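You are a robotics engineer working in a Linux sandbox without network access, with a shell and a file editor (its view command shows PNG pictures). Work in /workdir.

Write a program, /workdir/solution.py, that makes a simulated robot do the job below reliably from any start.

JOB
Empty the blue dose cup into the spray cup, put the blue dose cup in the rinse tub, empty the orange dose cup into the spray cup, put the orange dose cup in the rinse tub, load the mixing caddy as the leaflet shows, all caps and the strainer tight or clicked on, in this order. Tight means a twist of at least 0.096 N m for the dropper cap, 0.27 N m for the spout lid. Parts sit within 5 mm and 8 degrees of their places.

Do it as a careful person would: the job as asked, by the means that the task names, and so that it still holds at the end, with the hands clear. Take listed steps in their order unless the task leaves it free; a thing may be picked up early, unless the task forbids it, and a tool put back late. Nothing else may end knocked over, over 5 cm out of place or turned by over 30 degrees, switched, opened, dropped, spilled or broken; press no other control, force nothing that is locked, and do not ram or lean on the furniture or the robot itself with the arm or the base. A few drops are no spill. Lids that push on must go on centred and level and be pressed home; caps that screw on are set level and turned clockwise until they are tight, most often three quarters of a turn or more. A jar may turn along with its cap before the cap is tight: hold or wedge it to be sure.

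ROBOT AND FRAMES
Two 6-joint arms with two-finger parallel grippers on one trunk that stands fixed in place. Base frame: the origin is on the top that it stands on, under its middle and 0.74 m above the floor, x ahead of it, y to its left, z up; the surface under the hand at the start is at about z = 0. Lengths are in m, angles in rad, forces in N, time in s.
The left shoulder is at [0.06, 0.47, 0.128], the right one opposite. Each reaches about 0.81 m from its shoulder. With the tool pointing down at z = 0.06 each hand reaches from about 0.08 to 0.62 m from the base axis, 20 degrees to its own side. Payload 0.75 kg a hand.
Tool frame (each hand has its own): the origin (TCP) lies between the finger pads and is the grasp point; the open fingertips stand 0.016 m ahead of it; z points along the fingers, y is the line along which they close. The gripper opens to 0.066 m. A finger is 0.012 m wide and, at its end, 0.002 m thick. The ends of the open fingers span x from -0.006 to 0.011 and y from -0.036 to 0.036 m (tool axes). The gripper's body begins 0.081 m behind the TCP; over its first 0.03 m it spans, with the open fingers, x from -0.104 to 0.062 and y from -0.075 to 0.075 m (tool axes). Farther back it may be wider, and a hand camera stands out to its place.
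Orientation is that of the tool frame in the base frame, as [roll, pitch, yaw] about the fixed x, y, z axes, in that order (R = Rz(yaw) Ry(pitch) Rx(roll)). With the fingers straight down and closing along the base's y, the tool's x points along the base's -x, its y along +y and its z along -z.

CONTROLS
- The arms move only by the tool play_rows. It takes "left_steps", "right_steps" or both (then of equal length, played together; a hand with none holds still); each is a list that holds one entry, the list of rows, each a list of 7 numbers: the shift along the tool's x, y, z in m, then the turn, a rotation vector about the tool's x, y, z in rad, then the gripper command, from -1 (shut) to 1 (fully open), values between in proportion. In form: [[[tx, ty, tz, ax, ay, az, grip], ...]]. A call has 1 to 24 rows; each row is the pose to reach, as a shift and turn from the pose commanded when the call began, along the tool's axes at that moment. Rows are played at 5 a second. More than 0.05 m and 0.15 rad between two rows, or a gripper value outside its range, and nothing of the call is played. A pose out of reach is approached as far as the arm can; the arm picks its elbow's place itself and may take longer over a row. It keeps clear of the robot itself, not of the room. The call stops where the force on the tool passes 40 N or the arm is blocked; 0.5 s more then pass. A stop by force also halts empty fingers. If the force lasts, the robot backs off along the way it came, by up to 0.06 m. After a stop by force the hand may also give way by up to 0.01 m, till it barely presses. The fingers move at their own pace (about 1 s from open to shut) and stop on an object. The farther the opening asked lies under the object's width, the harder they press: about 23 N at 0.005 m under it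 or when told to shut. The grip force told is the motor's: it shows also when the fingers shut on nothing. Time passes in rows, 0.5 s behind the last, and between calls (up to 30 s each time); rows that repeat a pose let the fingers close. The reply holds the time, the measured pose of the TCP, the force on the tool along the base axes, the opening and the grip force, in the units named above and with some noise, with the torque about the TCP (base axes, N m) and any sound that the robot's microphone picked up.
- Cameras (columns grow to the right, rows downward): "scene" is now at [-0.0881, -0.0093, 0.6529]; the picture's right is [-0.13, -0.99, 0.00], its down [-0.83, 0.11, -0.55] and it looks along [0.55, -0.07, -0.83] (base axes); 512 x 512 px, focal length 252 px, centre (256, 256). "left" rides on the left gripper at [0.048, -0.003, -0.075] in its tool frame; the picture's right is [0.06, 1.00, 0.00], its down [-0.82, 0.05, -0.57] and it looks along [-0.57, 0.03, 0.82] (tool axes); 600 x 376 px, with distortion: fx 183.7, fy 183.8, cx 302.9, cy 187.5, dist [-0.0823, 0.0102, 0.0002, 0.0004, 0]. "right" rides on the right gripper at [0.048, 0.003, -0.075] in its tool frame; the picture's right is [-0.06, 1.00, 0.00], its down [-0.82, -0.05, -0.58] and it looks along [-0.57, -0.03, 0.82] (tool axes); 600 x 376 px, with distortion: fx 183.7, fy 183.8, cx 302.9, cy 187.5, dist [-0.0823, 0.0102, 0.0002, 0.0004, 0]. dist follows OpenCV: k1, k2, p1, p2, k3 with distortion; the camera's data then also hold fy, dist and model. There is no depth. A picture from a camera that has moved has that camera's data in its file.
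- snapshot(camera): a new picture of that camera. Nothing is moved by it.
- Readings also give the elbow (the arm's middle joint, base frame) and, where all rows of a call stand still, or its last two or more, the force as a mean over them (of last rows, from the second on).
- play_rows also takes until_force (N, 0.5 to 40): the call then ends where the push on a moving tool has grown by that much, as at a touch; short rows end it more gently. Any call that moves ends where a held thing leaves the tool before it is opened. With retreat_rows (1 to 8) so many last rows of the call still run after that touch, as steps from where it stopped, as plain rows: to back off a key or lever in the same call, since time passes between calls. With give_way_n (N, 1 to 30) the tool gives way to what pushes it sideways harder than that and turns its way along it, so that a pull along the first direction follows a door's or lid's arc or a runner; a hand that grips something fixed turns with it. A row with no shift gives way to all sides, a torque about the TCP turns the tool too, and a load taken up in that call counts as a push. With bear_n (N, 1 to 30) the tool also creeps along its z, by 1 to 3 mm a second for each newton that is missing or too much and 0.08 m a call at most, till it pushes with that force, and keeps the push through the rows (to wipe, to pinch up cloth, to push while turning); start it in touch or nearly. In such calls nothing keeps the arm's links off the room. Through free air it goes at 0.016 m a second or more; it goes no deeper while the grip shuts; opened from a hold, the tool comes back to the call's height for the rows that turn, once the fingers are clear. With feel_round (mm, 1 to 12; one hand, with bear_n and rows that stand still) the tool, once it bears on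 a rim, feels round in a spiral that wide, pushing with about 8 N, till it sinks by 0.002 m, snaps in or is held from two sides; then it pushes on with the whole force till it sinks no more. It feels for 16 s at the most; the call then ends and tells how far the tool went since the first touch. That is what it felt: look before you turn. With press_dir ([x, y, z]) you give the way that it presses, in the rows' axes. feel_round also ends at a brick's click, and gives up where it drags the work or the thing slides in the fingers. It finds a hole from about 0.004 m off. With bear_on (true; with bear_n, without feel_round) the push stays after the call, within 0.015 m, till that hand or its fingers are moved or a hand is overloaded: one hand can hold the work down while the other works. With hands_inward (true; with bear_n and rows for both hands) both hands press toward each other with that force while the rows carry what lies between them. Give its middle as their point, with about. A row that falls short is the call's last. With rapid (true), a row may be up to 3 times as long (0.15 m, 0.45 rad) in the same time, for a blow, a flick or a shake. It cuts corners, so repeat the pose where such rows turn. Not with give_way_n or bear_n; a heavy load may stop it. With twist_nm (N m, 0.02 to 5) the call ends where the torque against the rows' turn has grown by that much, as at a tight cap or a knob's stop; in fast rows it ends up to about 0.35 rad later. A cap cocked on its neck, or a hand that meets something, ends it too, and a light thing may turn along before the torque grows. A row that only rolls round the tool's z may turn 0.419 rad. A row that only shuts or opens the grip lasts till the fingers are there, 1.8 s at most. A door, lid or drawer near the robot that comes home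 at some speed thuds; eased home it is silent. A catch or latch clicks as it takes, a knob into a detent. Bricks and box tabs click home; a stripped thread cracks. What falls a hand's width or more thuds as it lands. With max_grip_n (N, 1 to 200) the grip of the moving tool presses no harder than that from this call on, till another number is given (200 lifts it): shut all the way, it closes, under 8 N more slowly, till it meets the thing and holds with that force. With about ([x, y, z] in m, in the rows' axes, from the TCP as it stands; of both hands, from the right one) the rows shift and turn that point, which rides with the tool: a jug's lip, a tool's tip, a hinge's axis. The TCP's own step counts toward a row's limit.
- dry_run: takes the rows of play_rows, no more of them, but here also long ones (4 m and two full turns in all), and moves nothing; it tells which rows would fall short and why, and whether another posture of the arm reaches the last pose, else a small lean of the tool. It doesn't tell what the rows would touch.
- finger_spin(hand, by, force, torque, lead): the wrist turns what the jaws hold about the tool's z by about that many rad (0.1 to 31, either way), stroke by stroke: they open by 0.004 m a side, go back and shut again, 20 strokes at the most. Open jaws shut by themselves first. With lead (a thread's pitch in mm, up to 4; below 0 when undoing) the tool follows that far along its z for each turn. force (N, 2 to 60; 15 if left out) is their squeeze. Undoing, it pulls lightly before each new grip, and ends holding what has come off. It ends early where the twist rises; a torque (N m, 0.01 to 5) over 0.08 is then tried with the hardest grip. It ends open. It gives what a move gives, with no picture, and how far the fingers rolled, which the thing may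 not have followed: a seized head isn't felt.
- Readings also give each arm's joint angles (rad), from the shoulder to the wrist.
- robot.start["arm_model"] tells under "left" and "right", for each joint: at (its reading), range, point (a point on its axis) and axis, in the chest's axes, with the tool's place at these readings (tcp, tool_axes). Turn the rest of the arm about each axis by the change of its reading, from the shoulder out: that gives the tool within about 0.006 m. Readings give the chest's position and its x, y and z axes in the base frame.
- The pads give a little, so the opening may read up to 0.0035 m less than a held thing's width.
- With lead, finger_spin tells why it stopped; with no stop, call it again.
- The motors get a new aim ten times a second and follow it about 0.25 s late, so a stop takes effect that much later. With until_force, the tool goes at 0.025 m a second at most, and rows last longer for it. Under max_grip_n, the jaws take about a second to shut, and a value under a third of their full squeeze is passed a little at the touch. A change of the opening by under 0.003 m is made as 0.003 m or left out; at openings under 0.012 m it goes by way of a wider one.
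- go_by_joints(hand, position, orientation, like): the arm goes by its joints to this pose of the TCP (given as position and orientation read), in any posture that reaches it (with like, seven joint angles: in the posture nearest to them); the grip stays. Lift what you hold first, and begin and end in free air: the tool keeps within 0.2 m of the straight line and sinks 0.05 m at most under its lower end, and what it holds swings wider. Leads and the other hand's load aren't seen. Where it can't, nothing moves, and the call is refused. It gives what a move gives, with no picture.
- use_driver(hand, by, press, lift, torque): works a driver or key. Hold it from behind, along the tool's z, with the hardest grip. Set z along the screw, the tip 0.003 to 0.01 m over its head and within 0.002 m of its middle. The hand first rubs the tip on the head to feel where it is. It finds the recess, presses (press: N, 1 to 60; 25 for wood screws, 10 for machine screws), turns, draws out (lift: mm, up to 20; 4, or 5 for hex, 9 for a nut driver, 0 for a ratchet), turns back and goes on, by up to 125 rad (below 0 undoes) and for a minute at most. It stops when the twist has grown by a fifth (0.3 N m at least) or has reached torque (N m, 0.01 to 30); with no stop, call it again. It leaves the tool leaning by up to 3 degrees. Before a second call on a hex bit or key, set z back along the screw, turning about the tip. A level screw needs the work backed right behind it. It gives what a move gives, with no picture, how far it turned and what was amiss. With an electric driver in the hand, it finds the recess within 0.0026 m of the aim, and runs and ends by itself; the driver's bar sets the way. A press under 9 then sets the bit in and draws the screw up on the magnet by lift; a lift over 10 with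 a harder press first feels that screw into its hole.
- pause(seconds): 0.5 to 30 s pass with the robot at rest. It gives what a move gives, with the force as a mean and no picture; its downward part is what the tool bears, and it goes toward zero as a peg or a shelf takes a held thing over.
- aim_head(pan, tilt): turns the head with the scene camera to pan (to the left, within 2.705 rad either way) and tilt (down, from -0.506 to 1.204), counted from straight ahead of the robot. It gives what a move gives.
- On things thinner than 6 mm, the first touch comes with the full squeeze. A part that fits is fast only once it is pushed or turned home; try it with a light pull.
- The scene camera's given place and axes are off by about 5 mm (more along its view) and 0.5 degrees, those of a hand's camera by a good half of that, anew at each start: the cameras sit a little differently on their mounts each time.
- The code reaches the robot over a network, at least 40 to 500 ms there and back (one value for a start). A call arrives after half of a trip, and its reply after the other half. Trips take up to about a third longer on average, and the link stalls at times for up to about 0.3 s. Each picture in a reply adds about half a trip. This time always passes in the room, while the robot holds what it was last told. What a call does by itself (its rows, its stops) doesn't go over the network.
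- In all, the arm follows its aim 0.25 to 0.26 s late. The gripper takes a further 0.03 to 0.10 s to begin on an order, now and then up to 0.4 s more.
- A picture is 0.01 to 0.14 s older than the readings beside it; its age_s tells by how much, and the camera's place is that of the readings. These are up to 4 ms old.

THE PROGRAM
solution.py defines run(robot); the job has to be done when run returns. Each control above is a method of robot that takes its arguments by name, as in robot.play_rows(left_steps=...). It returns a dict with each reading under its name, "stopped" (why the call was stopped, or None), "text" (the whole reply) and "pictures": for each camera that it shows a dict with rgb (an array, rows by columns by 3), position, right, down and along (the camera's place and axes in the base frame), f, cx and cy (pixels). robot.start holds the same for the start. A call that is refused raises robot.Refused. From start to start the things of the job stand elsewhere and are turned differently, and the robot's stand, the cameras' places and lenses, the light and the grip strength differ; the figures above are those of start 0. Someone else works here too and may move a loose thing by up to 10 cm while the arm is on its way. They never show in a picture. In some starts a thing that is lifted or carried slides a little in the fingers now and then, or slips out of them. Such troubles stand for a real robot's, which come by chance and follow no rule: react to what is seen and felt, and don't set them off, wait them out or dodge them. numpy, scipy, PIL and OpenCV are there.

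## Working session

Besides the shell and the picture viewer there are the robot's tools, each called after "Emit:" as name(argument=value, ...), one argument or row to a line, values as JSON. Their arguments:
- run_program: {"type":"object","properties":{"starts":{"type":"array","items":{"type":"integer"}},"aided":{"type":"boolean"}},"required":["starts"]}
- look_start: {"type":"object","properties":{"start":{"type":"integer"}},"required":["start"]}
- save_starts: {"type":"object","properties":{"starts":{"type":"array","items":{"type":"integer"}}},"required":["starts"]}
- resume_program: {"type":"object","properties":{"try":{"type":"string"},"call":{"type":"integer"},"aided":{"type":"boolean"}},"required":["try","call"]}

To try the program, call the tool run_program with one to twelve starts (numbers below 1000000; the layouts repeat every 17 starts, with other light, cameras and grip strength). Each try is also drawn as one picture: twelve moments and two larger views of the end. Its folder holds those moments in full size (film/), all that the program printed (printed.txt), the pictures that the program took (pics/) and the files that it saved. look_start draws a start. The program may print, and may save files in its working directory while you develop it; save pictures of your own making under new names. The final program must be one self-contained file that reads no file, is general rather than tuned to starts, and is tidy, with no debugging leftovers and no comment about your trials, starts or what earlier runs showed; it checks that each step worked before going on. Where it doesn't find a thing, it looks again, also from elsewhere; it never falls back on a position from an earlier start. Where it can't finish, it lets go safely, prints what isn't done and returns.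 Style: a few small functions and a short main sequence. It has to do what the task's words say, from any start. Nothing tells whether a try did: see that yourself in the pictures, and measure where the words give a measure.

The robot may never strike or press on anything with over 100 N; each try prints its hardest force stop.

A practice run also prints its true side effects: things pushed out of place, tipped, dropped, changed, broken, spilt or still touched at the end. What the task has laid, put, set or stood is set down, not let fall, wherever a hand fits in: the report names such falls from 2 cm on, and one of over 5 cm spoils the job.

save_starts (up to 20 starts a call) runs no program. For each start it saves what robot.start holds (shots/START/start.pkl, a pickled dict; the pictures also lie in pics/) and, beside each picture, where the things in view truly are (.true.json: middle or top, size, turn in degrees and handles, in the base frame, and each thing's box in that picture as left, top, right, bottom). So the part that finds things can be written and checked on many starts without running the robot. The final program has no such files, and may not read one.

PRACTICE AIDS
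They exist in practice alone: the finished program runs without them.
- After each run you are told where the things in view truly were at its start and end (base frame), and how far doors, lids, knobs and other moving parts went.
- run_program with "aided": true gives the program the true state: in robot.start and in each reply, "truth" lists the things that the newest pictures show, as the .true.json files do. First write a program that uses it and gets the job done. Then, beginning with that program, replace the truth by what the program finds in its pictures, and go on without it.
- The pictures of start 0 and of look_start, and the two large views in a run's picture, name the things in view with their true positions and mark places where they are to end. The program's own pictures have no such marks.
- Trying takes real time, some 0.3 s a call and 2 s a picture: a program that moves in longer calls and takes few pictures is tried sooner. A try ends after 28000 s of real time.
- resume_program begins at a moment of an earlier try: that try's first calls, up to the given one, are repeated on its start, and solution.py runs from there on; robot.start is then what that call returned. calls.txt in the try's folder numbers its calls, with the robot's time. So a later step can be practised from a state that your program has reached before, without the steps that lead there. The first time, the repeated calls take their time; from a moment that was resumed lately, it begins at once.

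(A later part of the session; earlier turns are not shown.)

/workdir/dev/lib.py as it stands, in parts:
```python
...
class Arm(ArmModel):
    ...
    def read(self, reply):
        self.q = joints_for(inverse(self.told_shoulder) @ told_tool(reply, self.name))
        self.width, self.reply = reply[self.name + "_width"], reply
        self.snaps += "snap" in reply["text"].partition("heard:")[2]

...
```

View /workdir/view/d130.png

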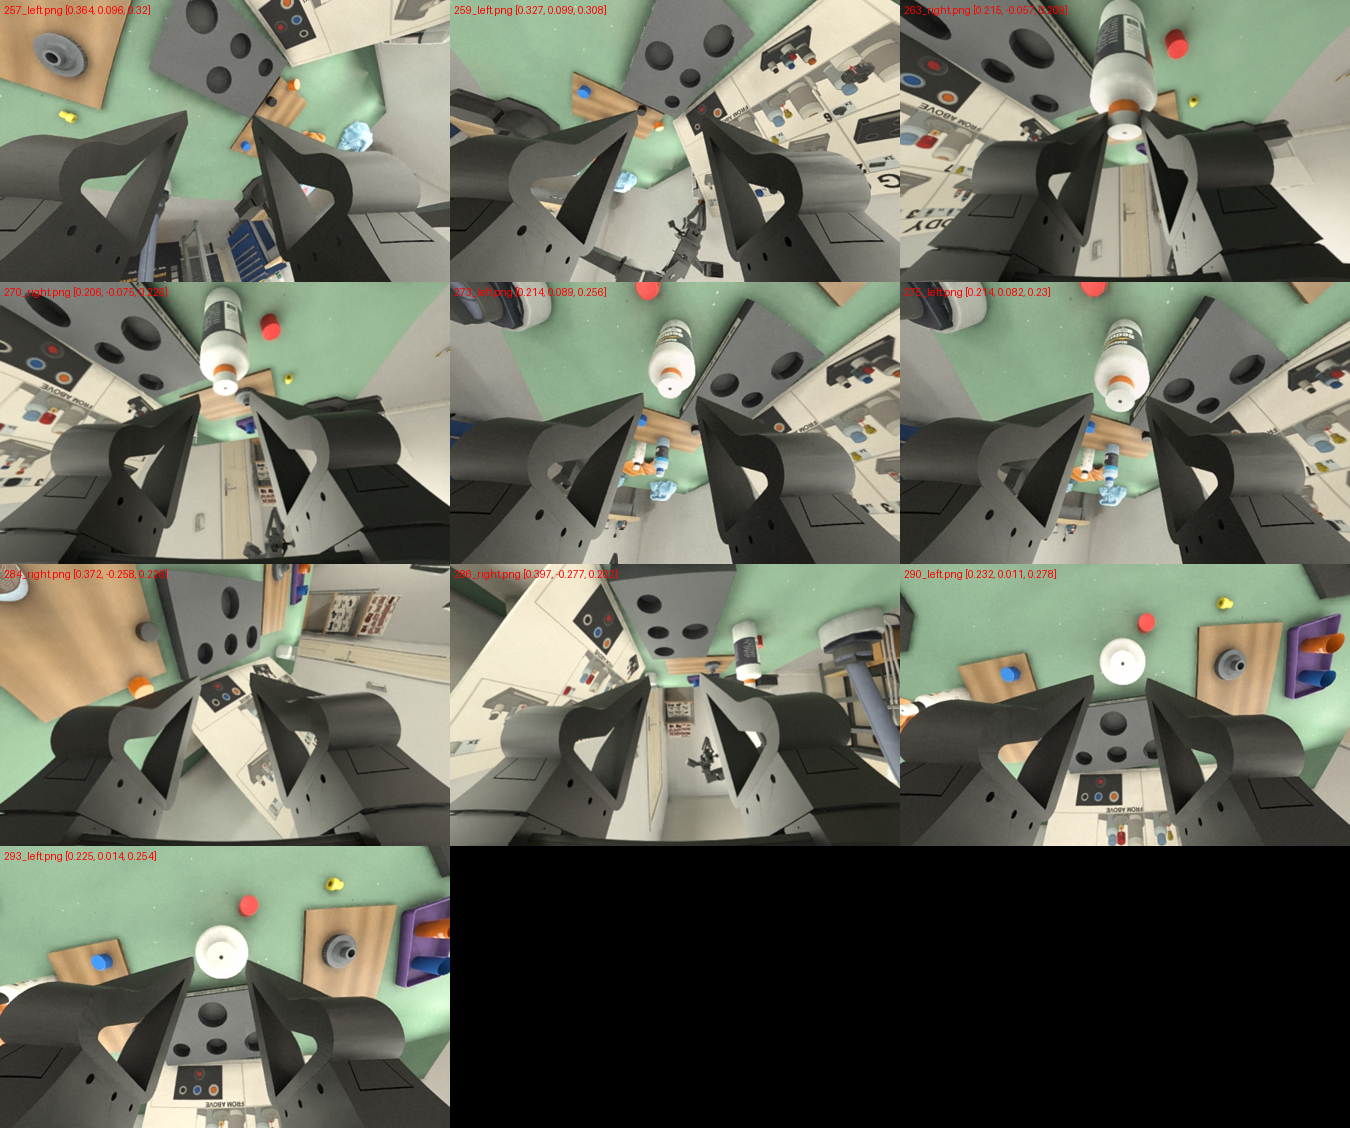

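```bash
cd /workdir; cat > solution.py <<'E'
def run(robot):
    print(robot.start["text"])
    print(robot.start.get("stopped"))
    robot.snapshot(camera="left")
    robot.snapshot(camera="scene")
E
```

```text
(no output)
```

Emit:
resume_program(
  try="051_start130",
  call=234,
)

```text
start 130: the program ran to its end; ended at 718 s after 2 calls; force stops 0; side effects: none; picture: runs/053_start130/film.png
truly, at the start (base frame, m): blue dose cup middle [0.443, 0.248, 0.03], turned 162.0 degrees; spray cup middle [0.535, 0.338, 0.041], turned -111.0 degrees; rinse tub inside top [0.28, 0.426, 0.004], turned -78.0 degrees; orange dose cup middle [0.152, 0.289, 0.022], turned 1.0 degrees; mixing caddy middle [0.34, -0.008, 0.016], turned -90.0 degrees; reducer dropper middle [0.451, -0.307, 0.082], turned 175.0 degrees; gloss dropper middle [0.329, -0.282, 0.067], turned -90.0 degrees; paint dropper middle [0.268, -0.343, 0.049], turned -97.0 degrees; dropper cap middle [0.463, -0.212, 0.015], turned 29.0 degrees; dropper cap middle [0.241, -0.199, 0.018], turned 90.0 degrees; dropper cap middle [0.392, -0.177, 0.018], turned -91.0 degrees; spout lid middle [0.274, 0.23, 0.025], turned 145.0 degrees; paint strainer middle [0.164, 0.218, 0.007], turned 154.0 degrees; dust cap middle [0.188, 0.067, 0.014], turned -157.0 degrees; polishing cloth middle [0.338, -0.524, 0.017], its own corners [[0.346, -0.533, 0.001], [0.391, -0.439, 0.001], [0.364, -0.452, 0.034], [0.264, -0.656, 0.001]], 26% lying open; rinse tub middle [0.28, 0.426, 0.011], turned -78.0 degrees
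truly, at the end (base frame, m): blue dose cup middle [0.316, 0.433, 0.026], turned -100.0 degrees; spray cup middle [0.535, 0.338, 0.041], turned -111.0 degrees; rinse tub inside top [0.28, 0.425, 0.004], turned -78.0 degrees; orange dose cup middle [0.247, 0.418, 0.026], turned 69.0 degrees; mixing caddy middle [0.402, -0.013, 0.016], turned -89.0 degrees; reducer dropper middle [0.245, 0.02, 0.074], turned -133.0 degrees; gloss dropper middle [0.329, -0.282, 0.067], turned -90.0 degrees; paint dropper middle [0.268, -0.343, 0.049], turned -97.0 degrees; dropper cap middle [0.463, -0.212, 0.015], turned 29.0 degrees; dropper cap middle [0.241, -0.199, 0.018], turned 90.0 degrees; dropper cap middle [0.392, -0.177, 0.018], turned -91.0 degrees; spout lid middle [0.274, 0.23, 0.025], turned 145.0 degrees; paint strainer middle [0.164, 0.218, 0.007], turned 154.0 degrees; dust cap middle [0.188, 0.067, 0.014], turned -157.0 degrees; cup board middle [0.324, 0.257, 0.004], turned -90.0 degrees; bottle board middle [0.332, -0.244, 0.004], turned -90.0 degrees
clock: 716.2
left_position: [0.2411, 0.0131, 0.1721]
left_orientation: [3.135, 0.302, 1.924]
left_contact_force: [2.0, -6.4, 3.0]
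left_ft_torque: [0.26, 0.16, 0.02]
left_width: 0.0
left_finger_force: 24.2
left_joint angles: [1.194, 0.26, 0.0, 1.443, 0.002, 1.136, -0.026]
left_elbow: [0.1099, 0.3449, 0.403]
right_position: [0.2726, -0.4705, 0.3352]
right_orientation: [3.14, 0.049, -3.138]
right_contact_force: [-1.3, 0.7, -1.6]
right_ft_torque: [-0.01, 0.06, -0.03]
right_width: 0.0371
right_finger_force: 0.1
right_joint angles: [-0.003, -0.447, 0.0, 1.641, 0.002, 1.901, -0.007]
right_elbow: [-0.0159, -0.4703, 0.4241]
left joints allow a turn about the tool's z of: [2.967, -2.967]
chest position: [0.0, 0.0001, 0.1281]
chest axes: [[1.0, 0.0, 0.0], [0.0, 1.0, 0.0], [0.0, 0.0, 1.0]]
head pan, tilt: [0.099, 0.929]
stopped in row 5 (left hand): the held thing left the tool; the commanded pose is now the measured one
stopped in row 5 (left hand): the held thing left the tool; the commanded pose is now the measured one
```

```bash
cd /workdir; grep -n -B3 -A2 "go_by_joints" runs/051_start130/calls.txt | awk '{printf "%s | ", $0} /^--/{print ""}' | sed 's/[0-9]*[-:]\([0-9]* [0-9.]* s\)/\1/g' | cut -c1-400; echo; for s in 128 129 131 132; do grep go_by runs/051_start$s/calls.txt | awk '{printf "%s(%d) ",$1,$2}'; echo; done
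```

```text
1 1.0 s go_by_joints | 2 3.4 s play_rows | 3 4.6 s go_by_joints | 4 6.3 s play_rows | 5 6.8 s snapshot | -- | 
232 711.9 s play_rows | 233 714.1 s play_rows | 234 716.2 s play_rows | 235 717.5 s go_by_joints | 236 722.9 s play_rows | 237 724.1 s go_by_joints | 238 728.1 s play_rows | 239 728.6 s snapshot | -- | 
462 1272.9 s play_rows | 463 1275.1 s play_rows | 464 1279.0 s play_rows | 465 1280.2 s go_by_joints | 466 1282.0 s play_rows | 467 1283.9 s play_rows | -- | 
472 1293.2 s play_rows | 473 1295.2 s play_rows | 474 1296.6 s play_rows | 475 1297.8 s go_by_joints | 476 1299.7 s play_rows | 477 1301.6 s play_rows | -- | 
482 1313.1 s play_rows | 483 1313.5 s snapshot | 484 1319.7 s play_rows | 485 1320.8 s go_by_joints | 486 1322.6 s play_rows | 487 1324.6 s play_rows | -- | 
664 1759.5 s play_rows | 665 1761.4 s play_rows | 666 1764.0 s play_rows | 667 1765.2 s go_by_joints | 668 1767.0 s play_rows | 669 1769.0 s play_rows | -- | 
673 1775.3 s play_rows | 674 1777.5 s play_rows | 675 1778.8 s play_rows | 676 1780.0 s go_by_joints | 677 1781.8 s play_rows | 678 1783.8 s play_rows | -- | 
684 1793.3 s snapshot | 685 1799.7 s play_rows | 686 1803.3 s play_rows | 687 1804.5 s go_by_joints | 688 1806.2 s play_rows | 689 1808.4 s play_rows | -- | 
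823 2155.8 s play_rows | 824 2157.8 s play_rows | 825 2162.3 s play_rows | 826 2163.5 s go_by_joints | 827 2165.3 s play_rows | 828 2167.7 s play_rows | -- | 
836 2182.0 s play_rows | 837 2184.0 s play_rows | 838 2186.3 s play_rows | 839 2187.4 s go_by_joints | 840 2189.2 s play_rows | 841 2191.2 s play_rows | -- | 
846 2201.8 s play_rows | 847 2202.3 s snapshot | 848 2208.1 s play_rows | 849 2209.2 s go_by_joints | 850 2211.1 s play_rows | 851 2213.1 s play_rows | -- | 
1002 2575.9 s play_rows | 1003 2577.9 s play_rows | 1004 2582.8 s play_rows | 1005 2584.0 s go_by_joints | 1006 2585.8 s play_rows | 1007 2587.8 s play_rows | -- | 
1011 2596.7 s play_rows | 1012 2598.6 s play_rows | 1013 2600.2 s play_rows | 1014 2601.4 s go_by_joints | 1015 2603.3 s play_rows | 1016 2605.2 s play_rows | -- | 
1022 2617.0 s snapshot | 1023 2623.5 s play_rows | 1024 2627.0 s play_rows | 1025 2628.2 s go_by_joints | 1026 2630.1 s play_rows | 1027 2632.5 s play_rows | -- | 
1090 2801.3 s play_rows | 1091 2803.8 s play_rows | 1092 2805.2 s play_rows | 1093 2806.4 s go_by_joints | 1094 2808.2 s play_rows | 1095 2810.2 s play_rows | -- | 
1122 2887.8 s snapshot | 1123 2890.8 s play_rows | 1124 2892.8 s play_rows | 1125 2894.4 s go_by_joints | 1126 2899.6 s play_rows | 1127 2900.1 s snapshot | 

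1(0) 3(5) 393(971) 402(985) 412(1005) 547(1327) 558(1343) 569(1367) 739(1731) 748(1744) 759(1765) 923(2116) 928(2131) 
1(0) 3(4) 200(505) 222(549) 427(971) 436(983) 446(1004) 563(1273) 572(1286) 582(1305) 692(1563) 702(1576) 712(1594) 867(1902) 878(1917) 889(1939) 
1(0) 3(5) 488(1223) 498(1236) 508(1255) 614(1499) 623(1511) 633(1530) 766(1842) 775(1854) 785(1873) 976(2260) 983(2270) 989(2284) 
1(0) 3(5) 395(962) 404(977) 414(998) 535(1279) 544(1292) 554(1311) 664(1589) 677(1610) 683(1623) 846(1970) 849(1980) 
```

Emit:
resume_program(
  try="051_start130",
  call=1092,
)

```text
start 130: the program ran to its end; ended at 2817 s after 2 calls; force stops 0; side effects: mx strainer is still touched; picture: runs/054_start130/film.png
truly, at the start (base frame, m): blue dose cup middle [0.443, 0.248, 0.03], turned 162.0 degrees; spray cup middle [0.535, 0.338, 0.041], turned -111.0 degrees; rinse tub inside top [0.28, 0.426, 0.004], turned -78.0 degrees; orange dose cup middle [0.152, 0.289, 0.022], turned 1.0 degrees; mixing caddy middle [0.34, -0.008, 0.016], turned -90.0 degrees; reducer dropper middle [0.451, -0.307, 0.082], turned 175.0 degrees; gloss dropper middle [0.329, -0.282, 0.067], turned -90.0 degrees; paint dropper middle [0.268, -0.343, 0.049], turned -97.0 degrees; dropper cap middle [0.463, -0.212, 0.015], turned 29.0 degrees; dropper cap middle [0.241, -0.199, 0.018], turned 90.0 degrees; dropper cap middle [0.392, -0.177, 0.018], turned -91.0 degrees; spout lid middle [0.274, 0.23, 0.025], turned 145.0 degrees; paint strainer middle [0.164, 0.218, 0.007], turned 154.0 degrees; dust cap middle [0.188, 0.067, 0.014], turned -157.0 degrees; polishing cloth middle [0.338, -0.524, 0.017], its own corners [[0.346, -0.533, 0.001], [0.391, -0.439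, 0.001], [0.364, -0.452, 0.034], [0.264, -0.656, 0.001]], 26% lying open; rinse tub middle [0.28, 0.426, 0.011], turned -78.0 degrees
truly, at the end (base frame, m): blue dose cup middle [0.316, 0.433, 0.026], turned -100.0 degrees; spray cup middle [0.361, -0.014, 0.05], turned -146.0 degrees; rinse tub inside top [0.28, 0.425, 0.004], turned -78.0 degrees; orange dose cup middle [0.247, 0.418, 0.026], turned 69.0 degrees; mixing caddy middle [0.402, -0.013, 0.016], turned -89.0 degrees; reducer dropper middle [0.439, 0.067, 0.082], turned 58.0 degrees; gloss dropper middle [0.439, -0.018, 0.067], turned -70.0 degrees; paint dropper middle [0.44, -0.092, 0.057], turned -78.0 degrees; dropper cap middle [0.439, 0.067, 0.152], turned -111.0 degrees; dropper cap middle [0.439, -0.018, 0.12], turned -60.0 degrees; dropper cap middle [0.44, -0.092, 0.099], turned 106.0 degrees; spout lid middle [0.359, -0.015, 0.097], turned 151.0 degrees; paint strainer middle [0.358, -0.015, 0.113], turned -177.0 degrees; dust cap middle [0.188, 0.067, 0.014], turned -157.0 degrees; mixing leaflet middle [0.61, 0.022, 0.133], turned -96.0 degrees; bottle board middle [0.332, -0.244, 0.004], turned -90.0 degrees
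clock: 2815.0
left_position: [0.2719, 0.4691, 0.334]
left_orientation: [3.14, 0.04, 3.14]
left_contact_force: [0.1, -0.2, -0.3]
left_ft_torque: [-0.01, -0.03, 0.01]
left_width: 0.0659
left_finger_force: 0.1
left_joint angles: [0.005, -0.445, 0.0, 1.644, -0.002, 1.904, 0.002]
left_elbow: [-0.0161, 0.4699, 0.424]
right_position: [0.346, -0.0128, 0.138]
right_orientation: [-3.117, -0.19, 0.161]
right_contact_force: [3.1, 2.3, 26.6]
right_ft_torque: [0.09, -0.29, -0.05]
right_width: 0.0
right_finger_force: 26.0
right_joint angles: [1.061, 0.569, 0.0, 1.049, -0.136, 1.386, -2.227]
right_elbow: [0.1631, -0.2853, 0.3491]
right joints allow a turn about the tool's z of: [5.236, -0.698]
chest position: [0.0, 0.0001, 0.1281]
chest axes: [[1.0, 0.0, 0.0003], [0.0, 1.0, 0.0], [-0.0003, 0.0, 1.0]]
head pan, tilt: [0.099, 0.929]
None
```

```bash
cd /workdir; cp bak/solution_051.py solution.py; sed -n 1060,1135p runs/051_start130/calls.txt | awk '{printf "%s %s %s | ",$1,$2,$4}'; tail -1 runs/051_start130/calls.txt
```

```text
1060 2728.5 play_rows | 1061 2734.1 play_rows | 1062 2734.5 snapshot | 1063 2737.8 play_rows | 1064 2739.6 play_rows | 1065 2741.3 play_rows | 1066 2743.1 play_rows | 1067 2744.9 play_rows | 1068 2746.7 play_rows | 1069 2748.6 play_rows | 1070 2750.6 play_rows | 1071 2752.4 play_rows | 1072 2754.3 play_rows | 1073 2756.9 play_rows | 1074 2757.4 snapshot | 1075 2763.1 play_rows | 1076 2768.9 play_rows | 1077 2771.6 play_rows | 1078 2777.5 play_rows | 1079 2780.9 play_rows | 1080 2781.3 snapshot | 1081 2784.0 play_rows | 1082 2786.2 play_rows | 1083 2788.0 play_rows | 1084 2789.7 play_rows | 1085 2791.6 play_rows | 1086 2793.4 play_rows | 1087 2795.2 play_rows | 1088 2797.2 play_rows | 1089 2799.2 play_rows | 1090 2801.3 play_rows | 1091 2803.8 play_rows | 1092 2805.2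 play_rows | 1093 2806.4 go_by_joints | 1094 2808.2 play_rows | 1095 2810.2 play_rows | 1096 2812.8 play_rows | 1097 2818.7 play_rows | 1098 2821.8 play_rows | 1099 2827.1 play_rows | 1100 2827.6 snapshot | 1101 2833.2 play_rows | 1102 2833.7 snapshot | 1103 2839.2 play_rows | 1104 2844.9 play_rows | 1105 2845.4 snapshot | 1106 2848.3 play_rows | 1107 2850.4 play_rows | 1108 2852.5 play_rows | 1109 2854.3 play_rows | 1110 2857.1 play_rows | 1111 2862.7 play_rows | 1112 2869.2 play_rows | 1113 2870.7 play_rows | 1114 2871.2 snapshot | 1115 2874.1 play_rows | 1116 2874.6 snapshot | 1117 2877.2 play_rows | 1118 2879.2 play_rows | 1119 2881.3 play_rows | 1120 2881.7 snapshot | 1121 2887.4 play_rows | 1122 2887.8 snapshot | 1123 2890.8 play_rows | 1124 2892.8 play_rows | 1125 2894.4 go_by_joints | 1126 2899.6 play_rows | 1127 2900.1 snapshot | 1128 2902.4 play_rows | 1129 2904.3 play_rows | 1130 2906.7 play_rows | 1131 2908.7 play_rows | 1132 2910.4 play_rows | 1133 2912.5 play_rows | 1134 2915.1 play_rows | 1135 2915.6 snapshot | 1181 3063.8 s play_rows
```

```bash
cd /workdir; md5sum solution.py; python3 -c "import ast;ast.parse(open('solution.py').read());print('ok')"
```

```text
72c2fec74108c5d4162263e50abfe7d9  solution.py
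ok
```

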